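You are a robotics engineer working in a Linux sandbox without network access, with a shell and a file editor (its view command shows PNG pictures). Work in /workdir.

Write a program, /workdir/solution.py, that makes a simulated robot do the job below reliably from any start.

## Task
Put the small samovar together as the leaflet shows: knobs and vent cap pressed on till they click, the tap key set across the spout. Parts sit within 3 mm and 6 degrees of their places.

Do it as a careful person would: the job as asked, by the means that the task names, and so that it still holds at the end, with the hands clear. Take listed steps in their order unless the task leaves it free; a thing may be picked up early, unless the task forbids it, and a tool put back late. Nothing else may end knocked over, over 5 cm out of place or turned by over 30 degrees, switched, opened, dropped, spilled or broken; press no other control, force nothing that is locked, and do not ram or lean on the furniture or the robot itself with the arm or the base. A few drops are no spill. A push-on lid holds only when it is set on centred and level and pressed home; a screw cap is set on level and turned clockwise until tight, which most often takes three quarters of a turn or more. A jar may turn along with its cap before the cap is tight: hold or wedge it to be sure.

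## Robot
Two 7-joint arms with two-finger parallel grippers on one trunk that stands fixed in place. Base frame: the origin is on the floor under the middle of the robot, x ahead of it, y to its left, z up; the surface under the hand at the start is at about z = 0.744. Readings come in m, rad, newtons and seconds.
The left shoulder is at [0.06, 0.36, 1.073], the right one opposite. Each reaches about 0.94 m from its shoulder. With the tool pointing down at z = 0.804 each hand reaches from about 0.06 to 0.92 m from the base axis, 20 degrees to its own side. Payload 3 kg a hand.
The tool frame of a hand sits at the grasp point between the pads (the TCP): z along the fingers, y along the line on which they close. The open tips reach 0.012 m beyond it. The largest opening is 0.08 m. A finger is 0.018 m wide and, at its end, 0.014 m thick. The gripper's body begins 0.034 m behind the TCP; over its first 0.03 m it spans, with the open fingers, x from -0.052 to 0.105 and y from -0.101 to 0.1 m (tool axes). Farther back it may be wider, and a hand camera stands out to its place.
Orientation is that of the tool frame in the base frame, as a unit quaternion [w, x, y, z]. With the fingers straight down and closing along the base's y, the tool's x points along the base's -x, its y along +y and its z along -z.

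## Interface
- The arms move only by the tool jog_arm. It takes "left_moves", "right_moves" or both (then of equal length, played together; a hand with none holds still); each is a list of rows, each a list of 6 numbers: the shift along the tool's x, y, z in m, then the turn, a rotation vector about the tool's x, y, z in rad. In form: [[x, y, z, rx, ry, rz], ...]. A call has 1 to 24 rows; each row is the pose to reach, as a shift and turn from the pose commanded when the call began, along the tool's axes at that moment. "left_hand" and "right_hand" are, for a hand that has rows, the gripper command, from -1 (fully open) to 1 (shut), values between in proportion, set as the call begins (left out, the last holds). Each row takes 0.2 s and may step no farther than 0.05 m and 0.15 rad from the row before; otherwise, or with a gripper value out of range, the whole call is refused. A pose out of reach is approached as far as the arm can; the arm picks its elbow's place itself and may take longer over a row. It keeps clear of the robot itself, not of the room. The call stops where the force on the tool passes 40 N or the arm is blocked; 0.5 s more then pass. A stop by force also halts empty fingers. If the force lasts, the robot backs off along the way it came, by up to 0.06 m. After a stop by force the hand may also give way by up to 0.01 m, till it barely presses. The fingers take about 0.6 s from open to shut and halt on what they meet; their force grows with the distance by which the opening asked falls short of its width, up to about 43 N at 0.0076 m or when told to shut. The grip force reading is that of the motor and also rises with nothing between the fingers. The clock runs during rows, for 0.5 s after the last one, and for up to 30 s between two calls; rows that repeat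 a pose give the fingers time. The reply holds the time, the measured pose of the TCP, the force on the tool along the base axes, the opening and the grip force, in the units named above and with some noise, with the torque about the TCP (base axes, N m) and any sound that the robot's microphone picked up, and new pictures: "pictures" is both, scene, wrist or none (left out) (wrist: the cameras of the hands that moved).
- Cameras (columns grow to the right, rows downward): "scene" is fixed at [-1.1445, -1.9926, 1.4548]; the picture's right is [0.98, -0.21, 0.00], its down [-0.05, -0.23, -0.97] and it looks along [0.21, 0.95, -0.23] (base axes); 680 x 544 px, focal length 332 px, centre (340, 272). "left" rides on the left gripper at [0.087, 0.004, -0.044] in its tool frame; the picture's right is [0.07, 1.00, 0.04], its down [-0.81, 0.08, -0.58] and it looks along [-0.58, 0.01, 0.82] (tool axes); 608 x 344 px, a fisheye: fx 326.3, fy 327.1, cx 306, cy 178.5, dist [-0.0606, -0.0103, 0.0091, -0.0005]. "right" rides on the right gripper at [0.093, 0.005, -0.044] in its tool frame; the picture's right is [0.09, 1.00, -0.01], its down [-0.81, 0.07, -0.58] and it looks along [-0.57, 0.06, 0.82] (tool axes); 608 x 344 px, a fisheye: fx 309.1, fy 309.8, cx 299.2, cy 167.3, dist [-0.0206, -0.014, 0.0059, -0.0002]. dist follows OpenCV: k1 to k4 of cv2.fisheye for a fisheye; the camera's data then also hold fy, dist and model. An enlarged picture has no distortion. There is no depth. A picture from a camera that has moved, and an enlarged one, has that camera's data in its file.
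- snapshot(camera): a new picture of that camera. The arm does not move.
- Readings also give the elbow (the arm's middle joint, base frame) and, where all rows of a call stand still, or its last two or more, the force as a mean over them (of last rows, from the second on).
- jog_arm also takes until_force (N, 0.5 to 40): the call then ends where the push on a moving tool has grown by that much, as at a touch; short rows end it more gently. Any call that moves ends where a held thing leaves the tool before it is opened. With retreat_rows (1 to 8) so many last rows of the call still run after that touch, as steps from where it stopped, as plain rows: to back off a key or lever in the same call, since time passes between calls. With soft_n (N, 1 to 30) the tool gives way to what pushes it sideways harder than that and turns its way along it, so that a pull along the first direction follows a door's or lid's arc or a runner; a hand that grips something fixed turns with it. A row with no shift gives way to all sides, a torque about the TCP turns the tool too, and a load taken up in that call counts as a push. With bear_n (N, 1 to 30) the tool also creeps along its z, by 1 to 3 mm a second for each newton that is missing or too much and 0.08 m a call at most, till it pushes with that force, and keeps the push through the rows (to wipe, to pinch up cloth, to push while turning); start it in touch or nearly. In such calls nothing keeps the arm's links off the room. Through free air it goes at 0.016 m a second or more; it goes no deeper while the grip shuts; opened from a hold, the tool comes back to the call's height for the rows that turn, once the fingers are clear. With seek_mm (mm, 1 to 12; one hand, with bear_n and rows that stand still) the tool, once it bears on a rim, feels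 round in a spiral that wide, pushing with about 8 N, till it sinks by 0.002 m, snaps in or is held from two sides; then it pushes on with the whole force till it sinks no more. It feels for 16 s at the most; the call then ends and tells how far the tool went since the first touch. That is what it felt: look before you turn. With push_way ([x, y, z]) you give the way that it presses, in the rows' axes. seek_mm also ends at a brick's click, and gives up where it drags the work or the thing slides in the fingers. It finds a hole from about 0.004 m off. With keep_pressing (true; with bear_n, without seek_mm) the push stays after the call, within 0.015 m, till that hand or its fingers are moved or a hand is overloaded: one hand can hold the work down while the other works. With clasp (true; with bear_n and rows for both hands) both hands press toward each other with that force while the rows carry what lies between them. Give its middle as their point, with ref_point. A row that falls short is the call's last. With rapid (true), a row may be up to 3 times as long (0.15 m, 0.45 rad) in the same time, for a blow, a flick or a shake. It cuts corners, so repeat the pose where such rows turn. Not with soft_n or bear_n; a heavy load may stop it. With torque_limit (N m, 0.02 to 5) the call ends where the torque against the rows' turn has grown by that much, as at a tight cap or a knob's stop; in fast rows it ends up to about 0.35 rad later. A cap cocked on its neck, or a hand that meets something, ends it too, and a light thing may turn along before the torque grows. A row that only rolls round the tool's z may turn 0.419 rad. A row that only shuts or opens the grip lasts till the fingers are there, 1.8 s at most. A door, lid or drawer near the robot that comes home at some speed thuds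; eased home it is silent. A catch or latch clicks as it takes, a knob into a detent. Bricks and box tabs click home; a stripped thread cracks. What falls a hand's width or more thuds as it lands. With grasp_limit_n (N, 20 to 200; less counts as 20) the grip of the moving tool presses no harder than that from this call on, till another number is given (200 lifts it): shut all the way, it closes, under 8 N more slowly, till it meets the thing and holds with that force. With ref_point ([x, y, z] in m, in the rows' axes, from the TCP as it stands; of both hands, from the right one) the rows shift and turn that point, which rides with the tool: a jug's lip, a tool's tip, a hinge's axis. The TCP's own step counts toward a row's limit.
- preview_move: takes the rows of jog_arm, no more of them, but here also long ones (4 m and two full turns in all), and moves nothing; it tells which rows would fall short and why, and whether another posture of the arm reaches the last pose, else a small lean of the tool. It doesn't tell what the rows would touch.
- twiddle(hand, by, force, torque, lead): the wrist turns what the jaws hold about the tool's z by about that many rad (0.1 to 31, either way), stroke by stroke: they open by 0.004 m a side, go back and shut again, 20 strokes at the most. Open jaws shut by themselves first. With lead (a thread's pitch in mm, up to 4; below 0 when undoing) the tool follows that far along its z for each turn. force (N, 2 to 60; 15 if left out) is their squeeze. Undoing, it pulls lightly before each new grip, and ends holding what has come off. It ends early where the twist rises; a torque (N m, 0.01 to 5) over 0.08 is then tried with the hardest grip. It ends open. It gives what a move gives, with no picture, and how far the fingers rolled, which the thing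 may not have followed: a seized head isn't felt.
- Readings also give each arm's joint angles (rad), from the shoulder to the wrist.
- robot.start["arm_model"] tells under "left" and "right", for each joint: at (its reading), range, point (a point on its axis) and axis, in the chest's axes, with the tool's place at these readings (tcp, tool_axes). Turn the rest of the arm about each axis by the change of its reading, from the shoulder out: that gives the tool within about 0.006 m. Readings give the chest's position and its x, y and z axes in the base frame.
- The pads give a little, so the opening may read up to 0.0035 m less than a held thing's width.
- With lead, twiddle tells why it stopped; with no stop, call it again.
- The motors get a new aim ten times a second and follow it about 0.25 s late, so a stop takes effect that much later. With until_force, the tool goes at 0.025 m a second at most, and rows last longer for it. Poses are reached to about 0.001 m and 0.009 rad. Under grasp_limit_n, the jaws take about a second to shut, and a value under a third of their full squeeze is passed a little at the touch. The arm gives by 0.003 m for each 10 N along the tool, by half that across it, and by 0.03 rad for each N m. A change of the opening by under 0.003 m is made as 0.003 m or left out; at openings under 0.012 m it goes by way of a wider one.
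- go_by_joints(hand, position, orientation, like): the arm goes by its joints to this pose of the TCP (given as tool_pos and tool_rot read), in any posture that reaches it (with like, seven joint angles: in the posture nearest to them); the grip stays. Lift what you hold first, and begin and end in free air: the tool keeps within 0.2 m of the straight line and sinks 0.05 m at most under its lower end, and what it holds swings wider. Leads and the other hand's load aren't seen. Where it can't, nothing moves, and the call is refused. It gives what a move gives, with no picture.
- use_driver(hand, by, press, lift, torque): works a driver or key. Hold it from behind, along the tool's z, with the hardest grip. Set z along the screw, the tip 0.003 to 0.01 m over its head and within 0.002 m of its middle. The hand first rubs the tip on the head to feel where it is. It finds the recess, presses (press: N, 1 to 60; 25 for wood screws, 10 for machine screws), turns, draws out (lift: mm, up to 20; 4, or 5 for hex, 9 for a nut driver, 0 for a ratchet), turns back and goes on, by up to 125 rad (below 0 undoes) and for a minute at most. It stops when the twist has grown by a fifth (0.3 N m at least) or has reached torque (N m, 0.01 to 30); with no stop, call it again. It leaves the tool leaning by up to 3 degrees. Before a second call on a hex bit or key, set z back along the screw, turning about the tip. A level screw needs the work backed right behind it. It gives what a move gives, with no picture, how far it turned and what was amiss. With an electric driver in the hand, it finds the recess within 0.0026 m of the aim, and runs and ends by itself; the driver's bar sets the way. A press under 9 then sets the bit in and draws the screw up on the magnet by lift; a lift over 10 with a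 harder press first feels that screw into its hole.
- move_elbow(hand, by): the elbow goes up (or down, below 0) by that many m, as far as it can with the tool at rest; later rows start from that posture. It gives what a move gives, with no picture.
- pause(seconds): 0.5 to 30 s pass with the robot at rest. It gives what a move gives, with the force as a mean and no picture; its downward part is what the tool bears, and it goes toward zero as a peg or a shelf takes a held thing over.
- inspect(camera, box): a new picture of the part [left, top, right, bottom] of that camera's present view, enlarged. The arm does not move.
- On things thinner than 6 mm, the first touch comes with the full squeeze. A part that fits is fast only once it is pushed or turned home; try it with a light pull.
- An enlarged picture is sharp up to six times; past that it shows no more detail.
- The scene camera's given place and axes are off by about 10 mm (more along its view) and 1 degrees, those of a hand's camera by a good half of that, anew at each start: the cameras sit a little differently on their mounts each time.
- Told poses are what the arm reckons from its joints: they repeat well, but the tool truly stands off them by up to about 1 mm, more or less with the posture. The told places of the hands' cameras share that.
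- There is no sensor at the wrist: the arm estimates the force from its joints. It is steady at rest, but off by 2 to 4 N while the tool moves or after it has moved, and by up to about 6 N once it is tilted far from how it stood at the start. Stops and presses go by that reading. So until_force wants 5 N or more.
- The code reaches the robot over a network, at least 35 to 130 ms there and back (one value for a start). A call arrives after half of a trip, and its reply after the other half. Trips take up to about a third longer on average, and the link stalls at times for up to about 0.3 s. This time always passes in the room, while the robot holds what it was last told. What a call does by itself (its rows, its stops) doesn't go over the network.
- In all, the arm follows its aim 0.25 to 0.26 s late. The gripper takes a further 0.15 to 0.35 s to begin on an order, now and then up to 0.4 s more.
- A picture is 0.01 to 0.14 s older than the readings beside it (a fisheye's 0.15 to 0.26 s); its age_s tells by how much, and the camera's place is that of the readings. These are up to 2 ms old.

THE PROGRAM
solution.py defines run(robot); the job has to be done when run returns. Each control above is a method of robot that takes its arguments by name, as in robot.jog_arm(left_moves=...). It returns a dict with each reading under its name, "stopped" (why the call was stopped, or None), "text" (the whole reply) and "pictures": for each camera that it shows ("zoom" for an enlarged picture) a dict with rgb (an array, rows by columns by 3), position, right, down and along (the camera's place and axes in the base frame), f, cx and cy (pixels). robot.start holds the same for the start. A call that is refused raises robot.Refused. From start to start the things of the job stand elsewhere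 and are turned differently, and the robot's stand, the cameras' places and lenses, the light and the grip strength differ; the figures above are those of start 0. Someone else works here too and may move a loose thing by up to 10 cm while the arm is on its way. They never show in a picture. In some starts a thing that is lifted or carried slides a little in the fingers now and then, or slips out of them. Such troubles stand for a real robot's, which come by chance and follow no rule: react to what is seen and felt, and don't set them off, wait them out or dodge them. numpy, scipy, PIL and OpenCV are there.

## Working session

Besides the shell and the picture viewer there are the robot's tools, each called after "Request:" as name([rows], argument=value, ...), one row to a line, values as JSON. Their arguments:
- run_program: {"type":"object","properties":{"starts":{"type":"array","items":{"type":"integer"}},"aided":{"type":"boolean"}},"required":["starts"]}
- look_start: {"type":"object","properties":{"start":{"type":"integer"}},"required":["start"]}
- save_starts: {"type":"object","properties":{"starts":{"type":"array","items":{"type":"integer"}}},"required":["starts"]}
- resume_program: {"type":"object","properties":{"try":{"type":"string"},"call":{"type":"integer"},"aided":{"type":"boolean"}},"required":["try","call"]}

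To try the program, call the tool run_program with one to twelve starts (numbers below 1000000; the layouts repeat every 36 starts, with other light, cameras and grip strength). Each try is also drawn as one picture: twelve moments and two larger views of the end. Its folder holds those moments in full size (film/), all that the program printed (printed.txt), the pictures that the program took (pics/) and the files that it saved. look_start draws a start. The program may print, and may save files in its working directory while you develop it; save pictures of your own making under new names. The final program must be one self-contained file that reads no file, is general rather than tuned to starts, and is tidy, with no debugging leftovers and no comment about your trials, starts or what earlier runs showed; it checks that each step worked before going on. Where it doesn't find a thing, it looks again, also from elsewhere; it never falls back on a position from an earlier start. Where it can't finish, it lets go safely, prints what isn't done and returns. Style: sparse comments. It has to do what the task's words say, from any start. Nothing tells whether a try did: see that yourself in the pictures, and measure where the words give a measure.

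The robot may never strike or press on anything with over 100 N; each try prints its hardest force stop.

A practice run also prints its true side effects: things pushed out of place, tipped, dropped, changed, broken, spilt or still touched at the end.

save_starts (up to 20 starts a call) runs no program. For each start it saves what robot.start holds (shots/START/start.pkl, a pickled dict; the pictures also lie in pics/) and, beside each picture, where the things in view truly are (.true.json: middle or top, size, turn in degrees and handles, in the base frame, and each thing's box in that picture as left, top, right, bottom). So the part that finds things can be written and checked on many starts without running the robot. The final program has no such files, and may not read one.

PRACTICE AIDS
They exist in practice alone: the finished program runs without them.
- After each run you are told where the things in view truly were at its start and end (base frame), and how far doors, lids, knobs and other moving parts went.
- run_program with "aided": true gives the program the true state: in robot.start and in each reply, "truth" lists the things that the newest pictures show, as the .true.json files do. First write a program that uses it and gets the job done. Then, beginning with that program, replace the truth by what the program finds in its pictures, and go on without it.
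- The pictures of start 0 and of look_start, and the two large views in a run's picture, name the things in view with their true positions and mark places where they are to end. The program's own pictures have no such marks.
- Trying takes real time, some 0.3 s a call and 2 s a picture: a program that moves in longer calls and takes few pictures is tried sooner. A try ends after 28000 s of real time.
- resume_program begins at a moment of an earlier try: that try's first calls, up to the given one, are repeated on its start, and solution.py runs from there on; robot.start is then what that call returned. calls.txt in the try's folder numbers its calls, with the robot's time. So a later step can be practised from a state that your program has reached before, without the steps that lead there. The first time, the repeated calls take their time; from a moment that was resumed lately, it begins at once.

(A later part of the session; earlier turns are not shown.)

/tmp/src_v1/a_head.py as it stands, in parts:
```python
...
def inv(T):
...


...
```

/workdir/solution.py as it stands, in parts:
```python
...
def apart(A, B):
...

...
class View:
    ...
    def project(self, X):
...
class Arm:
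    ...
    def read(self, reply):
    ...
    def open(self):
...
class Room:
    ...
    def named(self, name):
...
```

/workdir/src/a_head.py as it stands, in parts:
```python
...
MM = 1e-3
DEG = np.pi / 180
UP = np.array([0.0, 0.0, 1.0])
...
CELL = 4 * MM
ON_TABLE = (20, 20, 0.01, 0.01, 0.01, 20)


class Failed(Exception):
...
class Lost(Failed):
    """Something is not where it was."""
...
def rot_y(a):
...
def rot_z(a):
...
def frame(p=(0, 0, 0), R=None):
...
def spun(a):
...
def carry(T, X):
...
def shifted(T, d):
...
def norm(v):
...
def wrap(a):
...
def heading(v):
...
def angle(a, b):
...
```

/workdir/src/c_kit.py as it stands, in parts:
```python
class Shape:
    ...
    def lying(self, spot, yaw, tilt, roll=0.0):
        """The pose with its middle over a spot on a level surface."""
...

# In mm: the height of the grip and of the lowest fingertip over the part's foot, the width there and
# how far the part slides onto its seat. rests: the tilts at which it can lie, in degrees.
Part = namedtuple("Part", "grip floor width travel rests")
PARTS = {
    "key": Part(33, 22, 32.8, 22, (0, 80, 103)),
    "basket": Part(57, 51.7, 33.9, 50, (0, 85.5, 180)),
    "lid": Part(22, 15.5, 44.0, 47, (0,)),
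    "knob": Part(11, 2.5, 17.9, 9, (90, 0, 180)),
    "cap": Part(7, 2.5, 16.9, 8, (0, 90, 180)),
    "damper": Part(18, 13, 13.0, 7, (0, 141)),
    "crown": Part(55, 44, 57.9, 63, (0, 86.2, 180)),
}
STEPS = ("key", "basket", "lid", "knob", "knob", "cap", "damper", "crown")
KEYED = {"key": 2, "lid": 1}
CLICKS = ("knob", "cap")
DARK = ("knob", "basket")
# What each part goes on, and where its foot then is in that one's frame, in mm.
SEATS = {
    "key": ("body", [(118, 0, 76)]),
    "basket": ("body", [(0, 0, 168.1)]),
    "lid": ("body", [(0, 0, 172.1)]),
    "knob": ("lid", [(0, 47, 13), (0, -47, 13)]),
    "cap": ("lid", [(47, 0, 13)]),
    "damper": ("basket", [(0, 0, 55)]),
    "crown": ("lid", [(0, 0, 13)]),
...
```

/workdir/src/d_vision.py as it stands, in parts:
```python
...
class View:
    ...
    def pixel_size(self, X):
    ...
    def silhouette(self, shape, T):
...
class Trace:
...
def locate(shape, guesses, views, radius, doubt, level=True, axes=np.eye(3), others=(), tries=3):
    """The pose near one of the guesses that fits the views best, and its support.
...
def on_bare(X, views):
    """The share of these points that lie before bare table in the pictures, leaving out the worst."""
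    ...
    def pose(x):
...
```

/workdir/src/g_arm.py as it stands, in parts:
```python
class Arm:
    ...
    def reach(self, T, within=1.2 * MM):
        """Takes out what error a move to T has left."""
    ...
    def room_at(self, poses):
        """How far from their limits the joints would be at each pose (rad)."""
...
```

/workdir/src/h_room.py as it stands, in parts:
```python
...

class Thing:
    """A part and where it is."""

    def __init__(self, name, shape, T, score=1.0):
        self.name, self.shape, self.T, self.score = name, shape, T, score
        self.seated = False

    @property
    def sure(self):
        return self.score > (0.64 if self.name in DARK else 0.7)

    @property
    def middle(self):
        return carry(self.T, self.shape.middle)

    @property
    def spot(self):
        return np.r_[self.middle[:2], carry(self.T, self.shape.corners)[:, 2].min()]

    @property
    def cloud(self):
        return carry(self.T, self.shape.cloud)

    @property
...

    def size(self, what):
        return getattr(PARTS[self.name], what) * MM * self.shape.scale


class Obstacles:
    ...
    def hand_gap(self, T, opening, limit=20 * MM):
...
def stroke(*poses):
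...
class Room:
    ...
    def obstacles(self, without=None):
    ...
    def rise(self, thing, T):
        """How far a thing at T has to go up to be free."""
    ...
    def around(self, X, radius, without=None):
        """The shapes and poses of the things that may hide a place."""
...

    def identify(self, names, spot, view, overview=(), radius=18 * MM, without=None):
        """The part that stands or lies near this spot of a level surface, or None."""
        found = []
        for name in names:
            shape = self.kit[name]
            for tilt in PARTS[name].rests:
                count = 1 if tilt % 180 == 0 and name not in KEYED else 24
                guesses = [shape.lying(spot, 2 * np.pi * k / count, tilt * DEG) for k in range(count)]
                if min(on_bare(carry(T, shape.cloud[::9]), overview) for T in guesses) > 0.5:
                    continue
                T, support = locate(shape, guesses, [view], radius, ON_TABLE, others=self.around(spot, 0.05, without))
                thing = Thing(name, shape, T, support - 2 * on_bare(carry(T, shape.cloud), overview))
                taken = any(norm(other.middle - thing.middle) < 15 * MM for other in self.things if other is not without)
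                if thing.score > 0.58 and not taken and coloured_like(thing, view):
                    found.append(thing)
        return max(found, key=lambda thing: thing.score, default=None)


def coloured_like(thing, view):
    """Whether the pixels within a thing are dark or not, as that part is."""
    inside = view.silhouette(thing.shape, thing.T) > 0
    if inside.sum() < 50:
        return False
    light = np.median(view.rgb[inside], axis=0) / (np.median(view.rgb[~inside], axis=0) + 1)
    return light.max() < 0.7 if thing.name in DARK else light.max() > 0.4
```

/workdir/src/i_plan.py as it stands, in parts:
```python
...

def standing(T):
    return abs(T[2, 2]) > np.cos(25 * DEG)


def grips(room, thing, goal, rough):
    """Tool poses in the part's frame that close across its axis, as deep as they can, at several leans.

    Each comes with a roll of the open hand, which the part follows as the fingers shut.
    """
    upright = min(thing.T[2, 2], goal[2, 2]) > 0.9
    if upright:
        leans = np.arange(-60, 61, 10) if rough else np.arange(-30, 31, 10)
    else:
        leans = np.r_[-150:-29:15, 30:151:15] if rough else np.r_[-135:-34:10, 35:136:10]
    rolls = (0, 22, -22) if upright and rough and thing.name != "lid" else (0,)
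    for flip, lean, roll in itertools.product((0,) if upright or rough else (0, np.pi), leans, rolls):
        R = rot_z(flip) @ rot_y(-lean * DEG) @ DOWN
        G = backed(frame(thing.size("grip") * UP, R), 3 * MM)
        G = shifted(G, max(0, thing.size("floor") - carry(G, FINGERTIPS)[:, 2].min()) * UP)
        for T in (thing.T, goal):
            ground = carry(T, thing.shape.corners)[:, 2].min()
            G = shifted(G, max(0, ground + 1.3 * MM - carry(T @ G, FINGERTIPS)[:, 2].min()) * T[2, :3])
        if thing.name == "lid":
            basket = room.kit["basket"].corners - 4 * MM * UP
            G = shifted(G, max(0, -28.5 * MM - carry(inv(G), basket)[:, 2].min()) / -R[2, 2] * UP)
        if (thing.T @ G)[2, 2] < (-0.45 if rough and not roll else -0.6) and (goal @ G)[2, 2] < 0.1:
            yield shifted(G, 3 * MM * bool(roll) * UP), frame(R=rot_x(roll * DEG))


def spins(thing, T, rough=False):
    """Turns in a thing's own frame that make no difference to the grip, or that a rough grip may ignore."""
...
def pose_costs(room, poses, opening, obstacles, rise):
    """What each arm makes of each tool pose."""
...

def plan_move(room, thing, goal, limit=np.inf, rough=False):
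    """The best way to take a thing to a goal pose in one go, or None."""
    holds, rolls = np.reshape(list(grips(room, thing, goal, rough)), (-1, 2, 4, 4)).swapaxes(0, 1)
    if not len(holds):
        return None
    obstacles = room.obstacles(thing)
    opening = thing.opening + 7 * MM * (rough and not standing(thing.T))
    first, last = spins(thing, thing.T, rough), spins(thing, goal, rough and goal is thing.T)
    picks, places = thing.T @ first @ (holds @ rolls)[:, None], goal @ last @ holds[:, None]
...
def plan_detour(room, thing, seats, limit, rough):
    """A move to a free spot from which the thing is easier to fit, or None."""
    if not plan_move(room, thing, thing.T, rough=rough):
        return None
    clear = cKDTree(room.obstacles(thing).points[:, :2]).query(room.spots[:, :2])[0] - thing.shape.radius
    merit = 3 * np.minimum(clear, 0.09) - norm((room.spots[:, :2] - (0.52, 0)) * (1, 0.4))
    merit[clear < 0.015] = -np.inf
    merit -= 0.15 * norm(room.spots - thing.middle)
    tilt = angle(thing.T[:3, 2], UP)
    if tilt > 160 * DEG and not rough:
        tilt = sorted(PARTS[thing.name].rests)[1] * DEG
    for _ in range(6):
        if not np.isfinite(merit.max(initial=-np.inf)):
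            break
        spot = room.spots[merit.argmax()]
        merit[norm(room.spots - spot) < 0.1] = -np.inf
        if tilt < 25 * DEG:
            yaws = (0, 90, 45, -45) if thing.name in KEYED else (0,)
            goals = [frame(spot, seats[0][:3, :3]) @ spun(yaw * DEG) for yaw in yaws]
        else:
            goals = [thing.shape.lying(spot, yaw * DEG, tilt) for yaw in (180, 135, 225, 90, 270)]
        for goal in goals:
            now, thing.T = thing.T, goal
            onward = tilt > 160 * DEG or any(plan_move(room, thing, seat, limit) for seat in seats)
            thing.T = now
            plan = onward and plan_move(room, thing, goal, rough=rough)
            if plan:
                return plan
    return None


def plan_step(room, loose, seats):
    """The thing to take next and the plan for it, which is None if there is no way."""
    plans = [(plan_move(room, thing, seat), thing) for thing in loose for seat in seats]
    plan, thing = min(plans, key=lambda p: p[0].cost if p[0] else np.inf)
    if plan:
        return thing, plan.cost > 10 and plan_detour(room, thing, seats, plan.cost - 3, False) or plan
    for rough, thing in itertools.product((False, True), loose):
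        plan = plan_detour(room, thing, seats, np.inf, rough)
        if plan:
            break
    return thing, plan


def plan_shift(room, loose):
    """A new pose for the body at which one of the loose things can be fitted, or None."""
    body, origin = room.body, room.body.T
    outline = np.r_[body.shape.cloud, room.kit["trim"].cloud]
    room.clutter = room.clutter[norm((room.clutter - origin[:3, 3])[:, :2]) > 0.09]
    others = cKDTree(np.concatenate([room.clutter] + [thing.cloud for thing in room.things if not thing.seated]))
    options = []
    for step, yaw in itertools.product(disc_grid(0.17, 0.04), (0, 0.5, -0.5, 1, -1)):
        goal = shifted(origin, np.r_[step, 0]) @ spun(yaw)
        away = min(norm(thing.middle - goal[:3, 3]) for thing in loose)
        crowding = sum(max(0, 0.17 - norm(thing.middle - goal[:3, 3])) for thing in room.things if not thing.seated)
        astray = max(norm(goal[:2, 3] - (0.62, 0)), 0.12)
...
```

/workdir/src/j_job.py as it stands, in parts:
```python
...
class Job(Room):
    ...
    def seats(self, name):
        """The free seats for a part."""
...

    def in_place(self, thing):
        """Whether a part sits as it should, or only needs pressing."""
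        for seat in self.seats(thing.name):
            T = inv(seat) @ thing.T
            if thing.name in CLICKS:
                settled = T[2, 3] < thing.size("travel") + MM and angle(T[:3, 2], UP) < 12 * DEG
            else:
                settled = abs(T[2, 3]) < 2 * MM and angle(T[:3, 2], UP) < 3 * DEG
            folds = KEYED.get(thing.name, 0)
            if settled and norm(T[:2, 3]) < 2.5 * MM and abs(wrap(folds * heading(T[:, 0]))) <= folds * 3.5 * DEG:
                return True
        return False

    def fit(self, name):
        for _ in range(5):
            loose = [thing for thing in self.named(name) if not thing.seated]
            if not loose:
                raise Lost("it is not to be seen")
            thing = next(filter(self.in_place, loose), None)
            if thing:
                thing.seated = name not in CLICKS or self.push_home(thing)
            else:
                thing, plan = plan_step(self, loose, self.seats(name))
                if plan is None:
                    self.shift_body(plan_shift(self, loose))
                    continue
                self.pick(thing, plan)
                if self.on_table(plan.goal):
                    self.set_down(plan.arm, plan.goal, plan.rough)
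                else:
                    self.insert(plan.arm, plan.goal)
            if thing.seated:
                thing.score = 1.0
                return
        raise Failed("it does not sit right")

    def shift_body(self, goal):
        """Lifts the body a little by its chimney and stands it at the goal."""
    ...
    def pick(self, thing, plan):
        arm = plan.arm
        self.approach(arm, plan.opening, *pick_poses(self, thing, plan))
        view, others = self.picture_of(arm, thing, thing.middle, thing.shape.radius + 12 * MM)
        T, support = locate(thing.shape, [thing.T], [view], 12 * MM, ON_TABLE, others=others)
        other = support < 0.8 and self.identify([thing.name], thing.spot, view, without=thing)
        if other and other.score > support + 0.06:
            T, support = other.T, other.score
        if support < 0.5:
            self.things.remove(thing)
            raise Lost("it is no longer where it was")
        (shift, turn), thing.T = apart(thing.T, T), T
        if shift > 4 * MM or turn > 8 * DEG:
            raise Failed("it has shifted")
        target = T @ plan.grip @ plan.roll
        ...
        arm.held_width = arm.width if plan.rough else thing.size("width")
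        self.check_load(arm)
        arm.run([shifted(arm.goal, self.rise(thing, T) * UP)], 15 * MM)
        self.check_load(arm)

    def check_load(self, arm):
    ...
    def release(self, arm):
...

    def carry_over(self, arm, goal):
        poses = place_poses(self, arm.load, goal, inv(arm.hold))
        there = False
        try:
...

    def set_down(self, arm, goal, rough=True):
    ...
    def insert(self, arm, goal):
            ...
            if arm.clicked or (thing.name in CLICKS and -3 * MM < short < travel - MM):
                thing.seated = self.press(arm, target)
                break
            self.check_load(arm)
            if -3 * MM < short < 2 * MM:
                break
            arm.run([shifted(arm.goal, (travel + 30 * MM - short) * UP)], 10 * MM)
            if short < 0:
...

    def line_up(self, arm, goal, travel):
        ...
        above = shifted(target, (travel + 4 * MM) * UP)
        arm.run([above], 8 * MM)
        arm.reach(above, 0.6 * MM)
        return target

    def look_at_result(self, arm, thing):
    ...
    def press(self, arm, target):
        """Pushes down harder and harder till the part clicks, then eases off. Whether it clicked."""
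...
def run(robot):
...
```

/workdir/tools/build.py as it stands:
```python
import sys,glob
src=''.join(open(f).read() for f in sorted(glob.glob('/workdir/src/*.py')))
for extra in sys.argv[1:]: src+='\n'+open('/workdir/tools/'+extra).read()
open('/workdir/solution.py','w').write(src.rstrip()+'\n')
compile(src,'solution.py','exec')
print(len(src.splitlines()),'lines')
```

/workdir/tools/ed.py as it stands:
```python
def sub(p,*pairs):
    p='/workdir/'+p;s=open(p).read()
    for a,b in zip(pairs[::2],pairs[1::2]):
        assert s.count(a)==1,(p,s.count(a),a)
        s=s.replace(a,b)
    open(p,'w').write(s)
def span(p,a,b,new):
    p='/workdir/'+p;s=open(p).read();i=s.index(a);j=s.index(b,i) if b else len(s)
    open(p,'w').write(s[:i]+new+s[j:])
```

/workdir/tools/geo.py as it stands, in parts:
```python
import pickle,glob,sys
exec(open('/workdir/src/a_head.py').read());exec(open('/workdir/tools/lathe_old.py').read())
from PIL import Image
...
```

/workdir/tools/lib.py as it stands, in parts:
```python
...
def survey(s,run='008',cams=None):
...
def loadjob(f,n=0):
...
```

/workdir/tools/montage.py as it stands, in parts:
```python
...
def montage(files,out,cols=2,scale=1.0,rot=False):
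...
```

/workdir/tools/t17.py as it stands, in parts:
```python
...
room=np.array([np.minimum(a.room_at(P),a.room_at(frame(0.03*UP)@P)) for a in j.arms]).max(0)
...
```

```bash
cd /workdir/tools && python - <<'E'
from ed import *
span('src/h_room.py','    def identify(self',None,'''    def identify(self, names, spot, view, overview=(), radius=18 * MM, without=None):
        """The part that stands or lies near this spot of a level surface, or None."""
        others = self.around(spot, 0.05, without)

        def fitted(name, rests, doubt, tries, least):
            shape = self.kit[name]
            guesses = [shape.lying(spot, yaw * DEG, tilt * DEG, roll * DEG) for tilt, roll in rests
                       for yaw in range(0, 360, 15 if tilt % 180 or name == "key" else 360)]
            if all(on_bare(carry(T, shape.cloud[::9]), overview) > 0.5 for T in guesses):
                return None
            T, support = locate(shape, guesses, [view], radius, doubt, others=others, tries=tries)
            thing = Thing(name, shape, T, support - 2 * on_bare(carry(T, shape.cloud), overview))
            taken = any(norm(other.middle - thing.middle) < 15 * MM for other in self.things if other is not without)
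            return thing if thing.score > least and not taken and coloured_like(thing, view) else None

        found = [fitted(name, [rest], ON_TABLE, 3, 0.58) for name in names for rest in RESTS[name]]
        if len(names) < 3 and not any(thing and thing.sure for thing in found):
            for name in names:
                rests = itertools.product(range(15, 180, 15), range(0, 180, 30 if name == "key" else 180))
                found.append(fitted(name, rests, PROPPED, 12, 0.66))
        return max(filter(None, found), key=lambda thing: thing.score, default=None)


def coloured_like(thing, view):
    """Whether the pixels within a thing are dark or not, as that part is."""
    away = ndimage.distance_transform_edt(view.silhouette(thing.shape, thing.T) == 0) * view.pixel_size(thing.middle)
    light = view.rgb.max(2)
    inside, round_it = light[away == 0], light[(away > 0) & (away < 3.5 * MM)]
    if min(len(inside), len(round_it)) < 50:
        return False
    if thing.name in DARK:
        return np.percentile(inside, 70) < 0.82 * np.percentile(round_it, 30)
    return np.percentile(inside, 70) > 0.4 * np.median(round_it)
''')
sub('src/h_room.py','''    def size(self, what):
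        return getattr(PARTS[self.name], what) * MM * self.shape.scale
''','''    @property
    def roll(self):
        """How far a lying part is turned about its axis from having its y level."""
        return 0.0 if standing(self.T) else np.arctan2(self.T[2, 1], -self.T[2, 0])

    def size(self, what):
        on_edge = self.name == "key" and abs(np.sin(self.roll)) > 0.6
        return getattr(KEY_ON_EDGE if on_edge else PARTS[self.name], what) * MM * self.shape.scale
''','''class Thing:
''','''def standing(T):
    return abs(T[2, 2]) > np.cos(25 * DEG)


class Thing:
''')
sub('src/a_head.py','ON_TABLE = (20, 20, 0.01, 0.01, 0.01, 20)\n','ON_TABLE = (20, 20, 0.01, 0.01, 0.01, 20)\nPROPPED = (20, 20, 4, 25, 25, 25)\n')
span('src/c_kit.py','# In mm: the height','STEPS =','''# In mm: the height of the grip and of the lowest fingertip over the part's foot, the width there and
# how far the part slides onto its seat.
Part = namedtuple("Part", "grip floor width travel")
PARTS = {
    "key": Part(33, 22, 32.8, 22),
    "basket": Part(57, 51.7, 33.9, 50),
    "lid": Part(22, 15.5, 44.0, 47),
    "knob": Part(11, 2.5, 17.9, 9),
    "cap": Part(7, 2.5, 16.9, 8),
    "damper": Part(18, 13, 13.0, 7),
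    "crown": Part(55, 44, 57.9, 63),
}
KEY_ON_EDGE = Part(40, 29, 5, 22)
# The tilts and rolls at which a part can rest, in degrees.
RESTS = {
    "key": [(0, 0), (80.5, 9), (80.5, -9), (102.5, 8), (102.5, -8), (72.4, 90)],
    "basket": [(0, 0), (85.5, 0), (180, 0)],
    "lid": [(0, 0)],
    "knob": [(90, 0), (0, 0), (180, 0)],
    "cap": [(0, 0), (90, 0), (180, 0)],
    "damper": [(0, 0), (141, 0)],
    "crown": [(0, 0), (86.2, 0), (180, 0)],
}
''')
sub('src/i_plan.py','''def standing(T):
    return abs(T[2, 2]) > np.cos(25 * DEG)


''','','R = rot_z(flip) @ rot_y(-lean','R = rot_z(flip - thing.roll) @ rot_y(-lean',
'tilt = sorted(PARTS[thing.name].rests)[1] * DEG','tilt = max(rest for rest, _ in RESTS[thing.name] if rest < 180) * DEG',
'''        if tilt < 25 * DEG:
            yaws = (0, 90, 45, -45) if thing.name in KEYED else (0,)
            goals = [frame(spot, seats[0][:3, :3]) @ spun(yaw * DEG) for yaw in yaws]
        else:
            goals = [thing.shape.lying(spot, yaw * DEG, tilt) for yaw in (180, 135, 225, 90, 270)]
''','''        goals = []
        if tilt > 25 * DEG:
            goals += [thing.shape.lying(spot, yaw * DEG, tilt, thing.roll) for yaw in (180, 135, 225, 90, 270)]
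        if tilt < 110 * DEG:
            goals += [frame(spot) @ spun(yaw * DEG) for yaw in ((0, 90, 45, -45) if thing.name in KEYED else (0,))]
''','onward = tilt > 160 * DEG or any(','onward = tilt > 160 * DEG or not seats or any(',
'''        plan = plan_detour(room, thing, seats, np.inf, rough)
        if plan:
            break
    return thing, plan
''','''        plan = plan_detour(room, thing, seats, np.inf, rough)
        if plan:
            break
    return thing, plan


def plan_clearing(room, loose):
    """A part that crowds the loose things and a plan to move it off, which is None if there is none."""
    crowded = cKDTree(np.concatenate([thing.cloud for thing in loose]))
    gaps = {other: crowded.query(other.cloud)[0].min() - other.shape.height
            for other in room.things if not other.seated and other not in loose}
    for other, rough in itertools.product(sorted(gaps, key=gaps.get), (False, True)):
        plan = gaps[other] < 20 * MM and plan_detour(room, other, (), np.inf, rough)
        if plan:
            return other, plan
    return None, None
''')
sub('src/j_job.py','''                if plan is None:
                    self.shift_body(''','''                if plan is None:
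                    thing, plan = plan_clearing(self, loose)
                if plan is None:
                    self.shift_body(''','''                    self.set_down(plan.arm, plan.goal, plan.rough)
                else:
''','''                    self.set_down(plan.arm, plan.goal, plan.rough)
                elif self.settled(thing, plan.goal):
                    self.turn_home(plan.arm, plan.goal)
                else:
''','''        self.check_load(arm)
        arm.run([shifted(arm.goal, self.rise(thing, T) * UP)], 15 * MM)
        self.check_load(arm)
''','''        self.check_load(arm)
''','''    def carry_over(self, arm, goal):
''','''    def turn_home(self, arm, goal):
        """Turns a part that is already down on its seat."""
        T = arm.load.T
        goal = T @ spun(heading((inv(T) @ goal)[:, 0]))
        arm.run(stroke(arm.goal, goal @ inv(T) @ arm.goal), until_force=12)
        self.look_at_result(arm, self.release(arm))

    def carry_over(self, arm, goal):
        arm.run([shifted(arm.goal, self.rise(arm.load, arm.pose @ arm.hold) * UP)], 15 * MM)
        self.check_load(arm)
''','''                thing.seated = self.press(arm, target)
                break
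            self.check_load(arm)
''','''                thing.seated = self.press(arm, target)
                short = max(arm.pose[2, 3] - target[2, 3], 0)
                if thing.seated or short < 3.5 * MM:
                    break
            self.check_load(arm)
''','''        arm.run([above], 8 * MM)
        arm.reach(above, 0.6 * MM)
''','''        if arm.run([above], 8 * MM, until_force=12):
            arm.run([shifted(arm.goal, 20 * MM * UP)])
            raise Lost("something is in the way over its seat")
        arm.reach(above, 0.6 * MM)
''','for _ in range(5):\n            loose','for _ in range(7):\n            loose')
span('src/j_job.py','    def in_place(self','    def fit(self','''    def settled(self, thing, seat):
        """Whether a part is down on a seat, or only needs pressing."""
        T = inv(seat) @ thing.T
        high, askew = (thing.size("travel") + MM, 12 * DEG) if thing.name in CLICKS else (2 * MM, 3 * DEG)
        return -2 * MM < T[2, 3] < high and angle(T[:3, 2], UP) < askew and norm(T[:2, 3]) < 2.5 * MM

    def in_place(self, thing):
        folds = KEYED.get(thing.name, 0)
        return any(abs(wrap(folds * heading((inv(seat) @ thing.T)[:, 0]))) <= folds * 3 * DEG
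                   for seat in self.seats(thing.name) if self.settled(thing, seat))

''')
E
cat t10.py t17.py; ls states
```

```text
from lib import *
for f in sys.argv[1:]:
    j=loadjob(f if '/' in f else f'/workdir/tools/states/{f}/state.pkl');out=[];t0=time.time()
    for name in STEPS:
        for k in range(4):
            loose=[t for t in j.named(name) if not t.seated]
            if not loose:out.append(name+' MISSING');break
            t,p=plan_step(j,loose,j.seats(name))
            if not p:
                g=plan_shift(j,loose)
                if g is not None:out.append('SHIFT %s %.0f'%(g[:2,3]-j.body.T[:2,3],apart(g,j.body.T)[1]/DEG));j.move_body(g);continue
            if not p:out.append(name+' NOPLAN %s'%t.middle[:2]);t.T=j.seats(name)[0];t.seated=True;break
            det=j.on_table(p.goal)
            out.append('%s%s %s %.0f %.0f/%.0f'%(name[:2],'-ROUGH%.1f'%p.roll[1,2] if p.rough else '-det' if det else '',p.arm.name[0],p.cost,angle((t.T@p.grip)[:3,2],-UP)/DEG,angle((p.goal@p.grip)[:3,2],-UP)/DEG))
            t.T=p.goal
            if not det:t.seated=True;break
        else:out.append('LOOP');t.T=j.seats(name)[0];t.seated=True
    print(f,'%.0fs'%(time.time()-t0),'; '.join(out),flush=True)
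from lib import *
j=loadjob('states/3/state.pkl',3);ims=[]
t=j.named('damper')[0]
for v in survey(3):
    u=v.project(t.middle).astype(int)
    if v.inside(u,10):
        k=3;im=cv2.resize(v.rgb,None,fx=k,fy=k,interpolation=cv2.INTER_CUBIC)
        P=j.clutter[(j.clutter[:,0]>0.8)&(j.clutter[:,1]<-0.06)]
        for q in v.project(P):cv2.circle(im,tuple((q*k).astype(int)),1,(255,0,0),-1)
        ims.append(np.pad(im,((200,200),(200,200),(0,0)))[u[1]*k:u[1]*k+400,u[0]*k:u[0]*k+400])
Image.fromarray(np.hstack(ims)).save('/workdir/view/a.png')
j.body.T=shifted(j.body.T,[-0.2,0.2,0]);j.things=[j.body,t];ob=j.obstacles(t)
holds=np.array(list(grips(j,t,t.T,True)));P=(t.T@spins(t,t.T,True)@holds[:,None]).reshape(-1,4,4)
room=np.array([np.minimum(a.room_at(P),a.room_at(frame(0.03*UP)@P)) for a in j.arms]).max(0)
for i in np.flatnonzero(room>0.0):
    T=P[i];print('(%.0f %.0f r%.2f g%.1f)'%(np.arcsin(T[2,0])/DEG,heading(-T[:3,0])/DEG,room[i],ob.hand_gap(T,t.opening)/MM),end=' ')
0
1
10
11
2
3
4
5
6
7
8
9
```

```bash
cd /workdir/tools && python - <<'E'
from ed import *
sub('src/j_job.py','elif self.settled(thing, plan.goal):','elif self.settled(thing, plan.goal) and apart(thing.T, plan.goal)[1] < 35 * DEG:')
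E
cd /workdir && python tools/build.py x_debug.py && python -c "
import ast;ast.parse(open('solution.py').read())" && cd tools && cat > t17.py <<'E'
from lib import *
j=loadjob('states/3/state.pkl',3);ims=[]
t=j.named('damper')[0];vs=survey(3,cams={a.name:a.camera for a in j.arms});j.survey(vs)
for v in vs:
    u=v.project(t.middle).astype(int)
    if v.inside(u,10):
        k=3;im=cv2.resize(v.rgb,None,fx=k,fy=k,interpolation=cv2.INTER_CUBIC)
        P=j.clutter[(j.clutter[:,0]>0.8)&(j.clutter[:,1]<-0.06)]
        for q in v.project(P):cv2.circle(im,tuple((q*k).astype(int)),1,(255,0,0),-1)
        ims.append(np.pad(im,((150,150),(150,150),(0,0)))[u[1]*k:u[1]*k+300,u[0]*k:u[0]*k+300])
montage(ims,'/workdir/view/a.png',3,1,True)
E
python t17.py
```

```text
1998 lines
```

View /workdir/view/a.png

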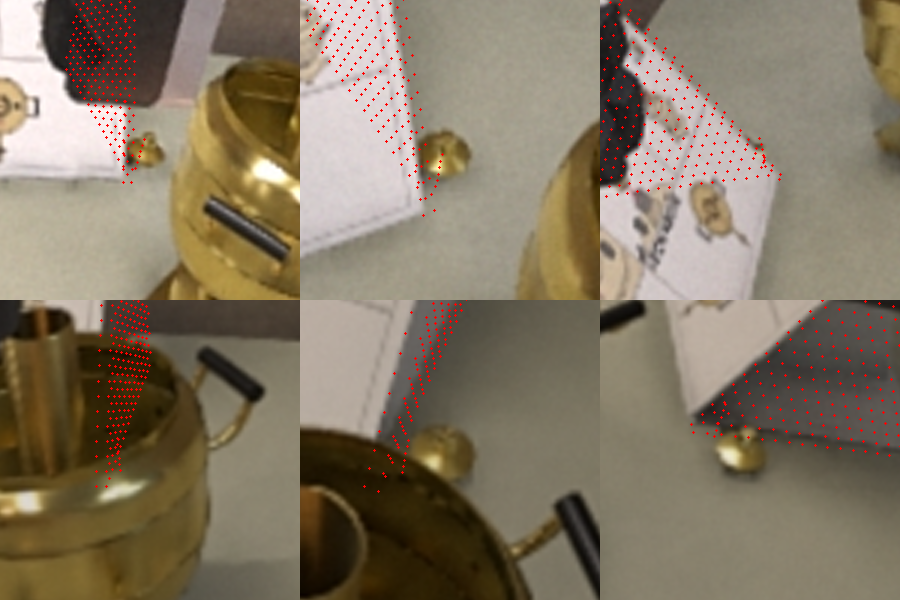

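```bash
cd /workdir/tools && cat > t17.py <<'E'
from lib import *
j=loadjob('states/3/state.pkl',3);ims=[]
t=j.named('damper')[0];vs=survey(3,cams={a.name:a.camera for a in j.arms});j.survey(vs)
P=j.clutter[j.clutter[:,0]>0.8];print(t.middle,P[P[:,2]<j.table+1e-4].min(0),P[:,1].min())
j.body.T=shifted(j.body.T,[-0.1,0.1,0]);j.things=[j.body,t];j.clutter=P;ob=j.obstacles(t)
H=np.array(list(grips(j,t,t.T,True)));holds=H[:,0]@H[:,1]
P=(t.T@spins(t,t.T,True)@holds[:,None]).reshape(-1,4,4)
room=np.array([np.minimum(a.room_at(P),a.room_at(frame(0.03*UP)@P)) for a in j.arms]).max(0)
for i in np.flatnonzero(room>0.0):
    T=P[i];g=ob.hand_gap(T,t.opening)/MM
    if g>0:print('(lean %.0f roll %.0f hd %.0f r%.2f g%.1f)'%(np.arcsin(T[2,0])/DEG,np.arcsin(T[2,1])/DEG,heading(-T[:3,0])/DEG,room[i],g))
print(plan_move(j,t,t.T,rough=True))
E
python t17.py
```

```text
[ 0.883  -0.102   0.7613] [ 0.8418 -0.076   0.7483] -0.08399999999999952
(lean 50 roll 14 hd -84 r0.06 g1.7)
(lean 40 roll 17 hd -84 r0.13 g2.8)
(lean 30 roll 19 hd -84 r0.16 g4.6)
(lean 30 roll 19 hd -99 r0.32 g0.5)
(lean 20 roll 21 hd -84 r0.16 g5.7)
(lean 20 roll 21 hd -99 r0.13 g0.6)
(lean 10 roll 22 hd -84 r0.11 g5.4)
(lean -10 roll -22 hd 81 r0.13 g3.0)
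(lean -10 roll -22 hd 96 r0.11 g5.4)
(lean -20 roll -21 hd 81 r0.27 g0.6)
(lean -20 roll -21 hd 96 r0.16 g5.7)
(lean -30 roll -19 hd 81 r0.33 g0.5)
(lean -30 roll -19 hd 96 r0.16 g4.6)
None
```

```bash
cd /workdir/tools && python - <<'E'
from ed import *
span('src/i_plan.py','def plan_move(','    if thing.name == "lid":\n        between_pins','''def pick_options(room, thing, goal, rough):
    """Grips with their rolls, spins, the opening, and what each arm makes of each grip at each spin."""
    holds, rolls = np.reshape(list(grips(room, thing, goal, rough)), (-1, 2, 4, 4)).swapaxes(0, 1)
    first = spins(thing, thing.T, rough)
    opening = thing.opening + 7 * MM * (rough and not standing(thing.T))
    cost = np.zeros((2, 0, len(first)))
    if len(holds):
        cost = pose_costs(room, thing.T @ first @ (holds @ rolls)[:, None], opening, room.obstacles(thing), 0.03)
    return holds, rolls, first, opening, cost + 8 * np.abs(rolls[:, 1, 2, None])


def plan_move(room, thing, goal, limit=np.inf, rough=False):
    """The best way to take a thing to a goal pose in one go, or None."""
    holds, rolls, first, opening, cost = pick_options(room, thing, goal, rough)
    if not (cost < limit).any():
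        return None
    obstacles, last = room.obstacles(thing), spins(thing, goal)
    places = goal @ last @ holds[:, None]
    blind = (places @ room.arms[0].mount)[..., 2, 3] < goal[2, 3] + 25 * MM
    placing = pose_costs(room, places, opening, obstacles, thing.size("travel")) + 2 * blind
    cost = cost[..., None] + placing[:, :, None]
''')
sub('src/i_plan.py','    if not plan_move(room, thing, thing.T, rough=rough):','    if np.isinf(pick_options(room, thing, thing.T, rough)[-1]).all():')
sub('tools/t10.py',"""            if not p:
                g=""","""            if not p:
                t2,p=plan_clearing(j,loose)
                if p:t=t2;out.append('CLEAR '+t.name)
            if not p:
                g=""","for k in range(4)","for k in range(7)",
";out=[];t0=time.time()",""";out=[];t0=time.time()
    if '/' not in f:j.survey(survey(int(f),cams={a.name:a.camera for a in j.arms}))""")
E
export OMP_NUM_THREADS=1; (python t10.py 3 0 1 2 4 5 > /tmp/a.txt 2>&1 &  python t10.py 6 7 8 9 10 11 > /tmp/b.txt 2>&1; wait); cat /tmp/a.txt /tmp/b.txt
```

```text
3 65s ke r 1 20/20; ba l 1 10/10; li l 2 10/10; kn-det r 1 5/5; kn r 5 15/75; kn-det l 1 5/5; kn r 6 15/75; ca r 1 10/10; SHIFT [-0.08  0.04] 0; da-ROUGH0.4 r 13 40/40; da l 0 0/0; cr l 0 0/0
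0 12s ke r 1 20/20; ba r 1 10/10; li r 1 10/10; kn r 6 15/75; kn-det r 7 5/5; kn r 6 15/75; ca r 2 10/10; da r 0 0/0; cr r 0 0/0
1 10s ke r 1 20/20; ba l 1 10/10; li l 1 10/10; kn r 4 25/65; kn l 4 25/65; ca l 2 10/10; da l 0 0/0; cr r 0 20/20
2 14s ke r 4 10/10; ba l 1 10/10; li l 2 20/20; kn r 4 25/65; kn r 9 15/75; ca l 2 0/0; da r 0 0/0; cr r 1 10/10
4 14s ke-ROUGH0.0 r 1 30/30; ke r 1 20/20; ba r 1 10/10; li l 1 0/0; kn r 4 25/65; kn l 6 45/45; ca r 2 0/0; da r 0 10/10; cr l 0 0/0
5 11s ke r 1 20/20; ba r 1 10/10; li l 1 0/0; kn r 6 25/65; kn-ROUGH0.0 l 8 30/30; kn r 7 15/75; ca l 2 10/10; da l 0 0/0; cr l 0 0/0
6 50s SHIFT [-0.04  0.08] 0; ke r 8 20/20; ba r 1 10/10; li r 1 10/10; kn-det r 1 15/15; kn r 5 15/75; kn-ROUGH0.0 r 4 30/30; kn-det r 1 5/5; kn r 6 15/75; cap MISSING; da r 0 0/0; cr l 0 10/10
7 10s ke r 1 20/20; ba r 1 20/20; li l 2 10/10; kn l 6 25/65; kn-ROUGH0.0 l 2 15/15; kn l 5 25/65; ca l 1 10/10; da l 0 0/0; cr r 1 20/20
8 14s ke r 3 30/30; ba r 1 10/10; li l 1 0/0; kn l 6 45/45; kn-det r 1 15/15; kn l 7 25/65; ca l 1 10/10; da l 0 0/0; cr r 0 20/20
9 10s ke l 1 20/20; ba r 1 10/10; li l 2 20/20; kn l 6 25/65; kn r 8 35/55; ca l 2 0/0; da r 0 10/10; cr r 0 10/10
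10 14s ke r 7 10/10; ba l 1 10/10; li l 1 0/0; kn l 5 25/65; kn-det l 1 5/5; kn l 5 15/75; ca l 2 10/10; da r 0 0/0; cr r 0 0/0
11 12s ke r 5 30/30; ba r 1 10/10; li l 2 0/0; kn l 5 25/65; kn-det l 0 15/15; kn l 6 15/75; ca r 2 20/20; da r 0 0/0; cr r 0 0/0
```

```bash
cd /workdir && python tools/build.py x_debug.py
```

```text
2006 lines
```

Request:
run_program(starts=[0,2,6,3,4,5], aided=true)

```text
start 0: the program ran to its end; ended at 535 s after 316 calls; force stops 0; side effects: none; picture: runs/015_start0/film.png
truly, at the start (base frame, m): trefoil tap key middle [0.796, -0.496, 0.771], turned -53.0 degrees; charcoal basket middle [0.571, -0.002, 0.774], turned -59.0 degrees; samovar lid ring middle [0.765, -0.013, 0.758], turned 3.0 degrees; chimney damper middle [0.543, -0.197, 0.756], turned 40.0 degrees; pierced crown middle [0.612, -0.411, 0.774], turned -124.0 degrees; black lid knob middle [0.547, -0.253, 0.752], turned -168.0 degrees; black lid knob middle [0.789, -0.421, 0.752], turned 161.0 degrees; copper vent cap middle [0.498, -0.344, 0.751], turned 36.0 degrees; samovar body middle [0.732, -0.232, 0.85], turned -115.0 degrees; small samovar leaflet middle [0.997, -0.013, 0.873], turned -96.0 degrees
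truly, at the end (base frame, m): trefoil tap key middle [0.66, -0.199, 0.845], turned -115.0 degrees; charcoal basket middle [0.765, -0.247, 0.938], turned -78.0 degrees; samovar lid ring middle [0.765, -0.247, 0.926], turned -115.0 degrees; chimney damper middle [0.764, -0.246, 0.974], turned 34.0 degrees; pierced crown middle [0.766, -0.247, 0.955], turned -119.0 degrees; black lid knob middle [0.746, -0.289, 0.935], turned -119.0 degrees; black lid knob middle [0.785, -0.205, 0.935], turned 124.0 degrees; copper vent cap middle [0.724, -0.228, 0.932], turned 46.0 degrees
damper: it is not in the fingers
The samovar is put together.

start 2: the program ran to its end; ended at 1579 s after 793 calls; force stops 0; side effects: none; picture: runs/015_start2/film.png
truly, at the start (base frame, m): trefoil tap key middle [0.714, -0.233, 0.774], turned -89.0 degrees; charcoal basket middle [0.423, 0.017, 0.777], turned -121.0 degrees; samovar lid ring middle [0.654, 0.219, 0.761], turned -60.0 degrees; chimney damper middle [0.462, 0.205, 0.759], turned -7.0 degrees; pierced crown middle [0.874, -0.276, 0.777], turned -52.0 degrees; black lid knob middle [0.608, -0.259, 0.756], turned 122.0 degrees; black lid knob middle [0.393, -0.122, 0.756], turned -116.0 degrees; copper vent cap middle [0.677, 0.332, 0.755], turned -132.0 degrees; samovar body middle [0.696, -0.074, 0.852], turned -38.0 degrees
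truly, at the end (base frame, m): trefoil tap key middle [0.648, -0.136, 0.846], turned -39.0 degrees; charcoal basket middle [0.717, -0.047, 0.938], turned -98.0 degrees; samovar lid ring middle [0.718, -0.048, 0.926], turned -39.0 degrees; chimney damper middle [0.718, -0.046, 0.972], turned -45.0 degrees; pierced crown middle [0.718, -0.048, 0.954], turned -30.0 degrees; black lid knob middle [0.753, -0.076, 0.935], turned -169.0 degrees; black lid knob middle [0.683, -0.02, 0.935], turned 108.0 degrees; copper vent cap middle [0.69, -0.083, 0.931], turned 173.0 degrees
knob: it is no longer where it was
cap: it is not in the fingers
cap: it has shifted
cap: it has shifted
cap: it has shifted
cap: it is not in the fingers
cap: it would not go in
cap: it would not go in
The samovar is put together.

start 6: the program ran to its end; ended at 875 s after 456 calls; force stops 0; side effects: none; picture: runs/015_start6/film.png
truly, at the start (base frame, m): trefoil tap key middle [0.852, -0.205, 0.757], turned 148.0 degrees; charcoal basket middle [0.63, -0.357, 0.761], turned 179.0 degrees; samovar lid ring middle [0.714, 0.077, 0.745], turned -9.0 degrees; chimney damper middle [0.448, -0.145, 0.743], turned 48.0 degrees; pierced crown middle [0.578, 0.007, 0.761], turned -33.0 degrees; black lid knob middle [0.528, -0.062, 0.739], turned -133.0 degrees; black lid knob middle [0.532, 0.087, 0.739], turned -60.0 degrees; samovar body middle [0.682, -0.212, 0.838], turned -99.0 degrees
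truly, at the end (base frame, m): trefoil tap key middle [0.605, -0.105, 0.832], turned -85.0 degrees; samovar lid ring middle [0.721, -0.096, 0.914], turned -84.0 degrees; chimney damper middle [0.72, -0.096, 0.963], turned 37.0 degrees; pierced crown middle [0.721, -0.096, 0.943], turned -37.0 degrees; black lid knob middle [0.716, -0.05, 0.924], turned 125.0 degrees; black lid knob middle [0.725, -0.142, 0.924], turned -96.0 degrees; copper vent cap middle [0.674, -0.1, 0.92], turned 40.0 degrees
key: it did not stay where it was set down
key: no way was found to bring it to its seat
basket: it is no longer where it was
The samovar is put together.

start 3: the program ran to its end; ended at 1154 s after 511 calls; force stops 4, the hardest at 138 N; side effects: none; picture: runs/015_start3/film.png
truly, at the start (base frame, m): trefoil tap key middle [0.653, -0.3, 0.773], turned 12.0 degrees; charcoal basket middle [0.462, -0.051, 0.777], turned -36.0 degrees; samovar lid ring middle [0.694, 0.275, 0.759], turned 162.0 degrees; chimney damper middle [0.883, -0.102, 0.757], turned 6.0 degrees; pierced crown middle [0.609, 0.199, 0.777], turned 89.0 degrees; black lid knob middle [0.703, -0.322, 0.753], turned 104.0 degrees; black lid knob middle [0.596, 0.319, 0.753], turned 40.0 degrees; copper vent cap middle [0.495, 0.3, 0.752], turned 137.0 degrees; samovar body middle [0.656, -0.127, 0.859], turned -49.0 degrees
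truly, at the end (base frame, m): trefoil tap key middle [0.51, -0.091, 0.853], turned -49.0 degrees; charcoal basket middle [0.6, -0.004, 0.954], turned -67.0 degrees; samovar lid ring middle [0.6, -0.005, 0.941], turned -65.0 degrees; chimney damper middle [0.6, -0.005, 0.992], turned 136.0 degrees; pierced crown middle [0.6, -0.006, 0.972], turned 73.0 degrees; black lid knob middle [0.58, 0.04, 0.951], turned 102.0 degrees; black lid knob middle [0.621, -0.05, 0.951], turned -69.0 degrees; copper vent cap middle [0.555, -0.025, 0.947], turned 102.0 degrees
damper: the right arm was stopped on its way
damper: the right arm was stopped on its way
damper: the right arm was stopped on its way
damper: no way was found to bring it to its seat
The samovar is put together.

start 4: the program ran to its end; ended at 1373 s after 516 calls; force stops 1, the hardest at 42 N; side effects: none; picture: runs/015_start4/film.png
truly, at the start (base frame, m): trefoil tap key middle [0.875, -0.176, 0.765], turned 165.0 degrees; charcoal basket middle [0.467, 0.202, 0.768], turned 118.0 degrees; samovar lid ring middle [0.52, 0.371, 0.752], turned -12.0 degrees; chimney damper middle [0.702, -0.259, 0.75], turned -38.0 degrees; pierced crown middle [0.556, -0.141, 0.768], turned -170.0 degrees; black lid knob middle [0.612, 0.451, 0.746], turned 47.0 degrees; black lid knob middle [0.436, 0.155, 0.746], turned -109.0 degrees; copper vent cap middle [0.428, -0.183, 0.745], turned 34.0 degrees; samovar body middle [0.627, 0.122, 0.846], turned -38.0 degrees
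truly, at the end (base frame, m): trefoil tap key middle [0.576, 0.059, 0.84], turned 142.0 degrees; charcoal basket middle [0.649, 0.151, 0.935], turned 125.0 degrees; samovar lid ring middle [0.649, 0.151, 0.923], turned -40.0 degrees; chimney damper middle [0.649, 0.152, 0.972], turned -16.0 degrees; pierced crown middle [0.649, 0.152, 0.952], turned -148.0 degrees; black lid knob middle [0.613, 0.182, 0.933], turned 131.0 degrees; black lid knob middle [0.685, 0.121, 0.933], turned -69.0 degrees; copper vent cap middle [0.619, 0.116, 0.929], turned 40.0 degrees
key: no way was found to bring it to its seat
key: it is not in the fingers
key: it has shifted
key: it is not in the fingers
key: it is not in the fingers
knob: it has shifted
The samovar is put together.

start 5: the program ran to its end; ended at 3585 s after 1359 calls; force stops 1, the hardest at 45 N; side effects: none; picture: runs/015_start5/film.png
truly, at the start (base frame, m): trefoil tap key middle [0.707, -0.187, 0.777], turned 34.0 degrees; charcoal basket middle [0.621, -0.192, 0.781], turned 3.0 degrees; samovar lid ring middle [0.583, 0.205, 0.764], turned -65.0 degrees; chimney damper middle [0.716, 0.303, 0.762], turned -103.0 degrees; pierced crown middle [0.541, 0.063, 0.781], turned -101.0 degrees; black lid knob middle [0.568, -0.311, 0.758], turned -24.0 degrees; black lid knob middle [0.674, -0.095, 0.758], turned 29.0 degrees; copper vent cap middle [0.764, 0.214, 0.757], turned -124.0 degrees; samovar body middle [0.707, 0.023, 0.862], turned -49.0 degrees
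truly, at the end (base frame, m): trefoil tap key middle [0.632, -0.044, 0.856], turned -41.0 degrees; charcoal basket middle [0.713, 0.047, 0.955], turned 23.0 degrees; samovar lid ring middle [0.713, 0.047, 0.942], turned -42.0 degrees; chimney damper middle [0.713, 0.048, 0.993], turned -130.0 degrees; pierced crown middle [0.714, 0.047, 0.973], turned -104.0 degrees; black lid knob middle [0.749, 0.014, 0.952], turned -71.0 degrees; black lid knob middle [0.677, 0.08, 0.952], turned -120.0 degrees; copper vent cap middle [0.68, 0.011, 0.948], turned -31.0 degrees
knob: it is not in the fingers
knob: it does not sit right
knob: it does not sit right
knob: it does not sit right
knob: it does not sit right
knob: it does not sit right
knob: it does not sit right
knob: it does not sit right
knob: it is not in the fingers
The samovar is put together.
```

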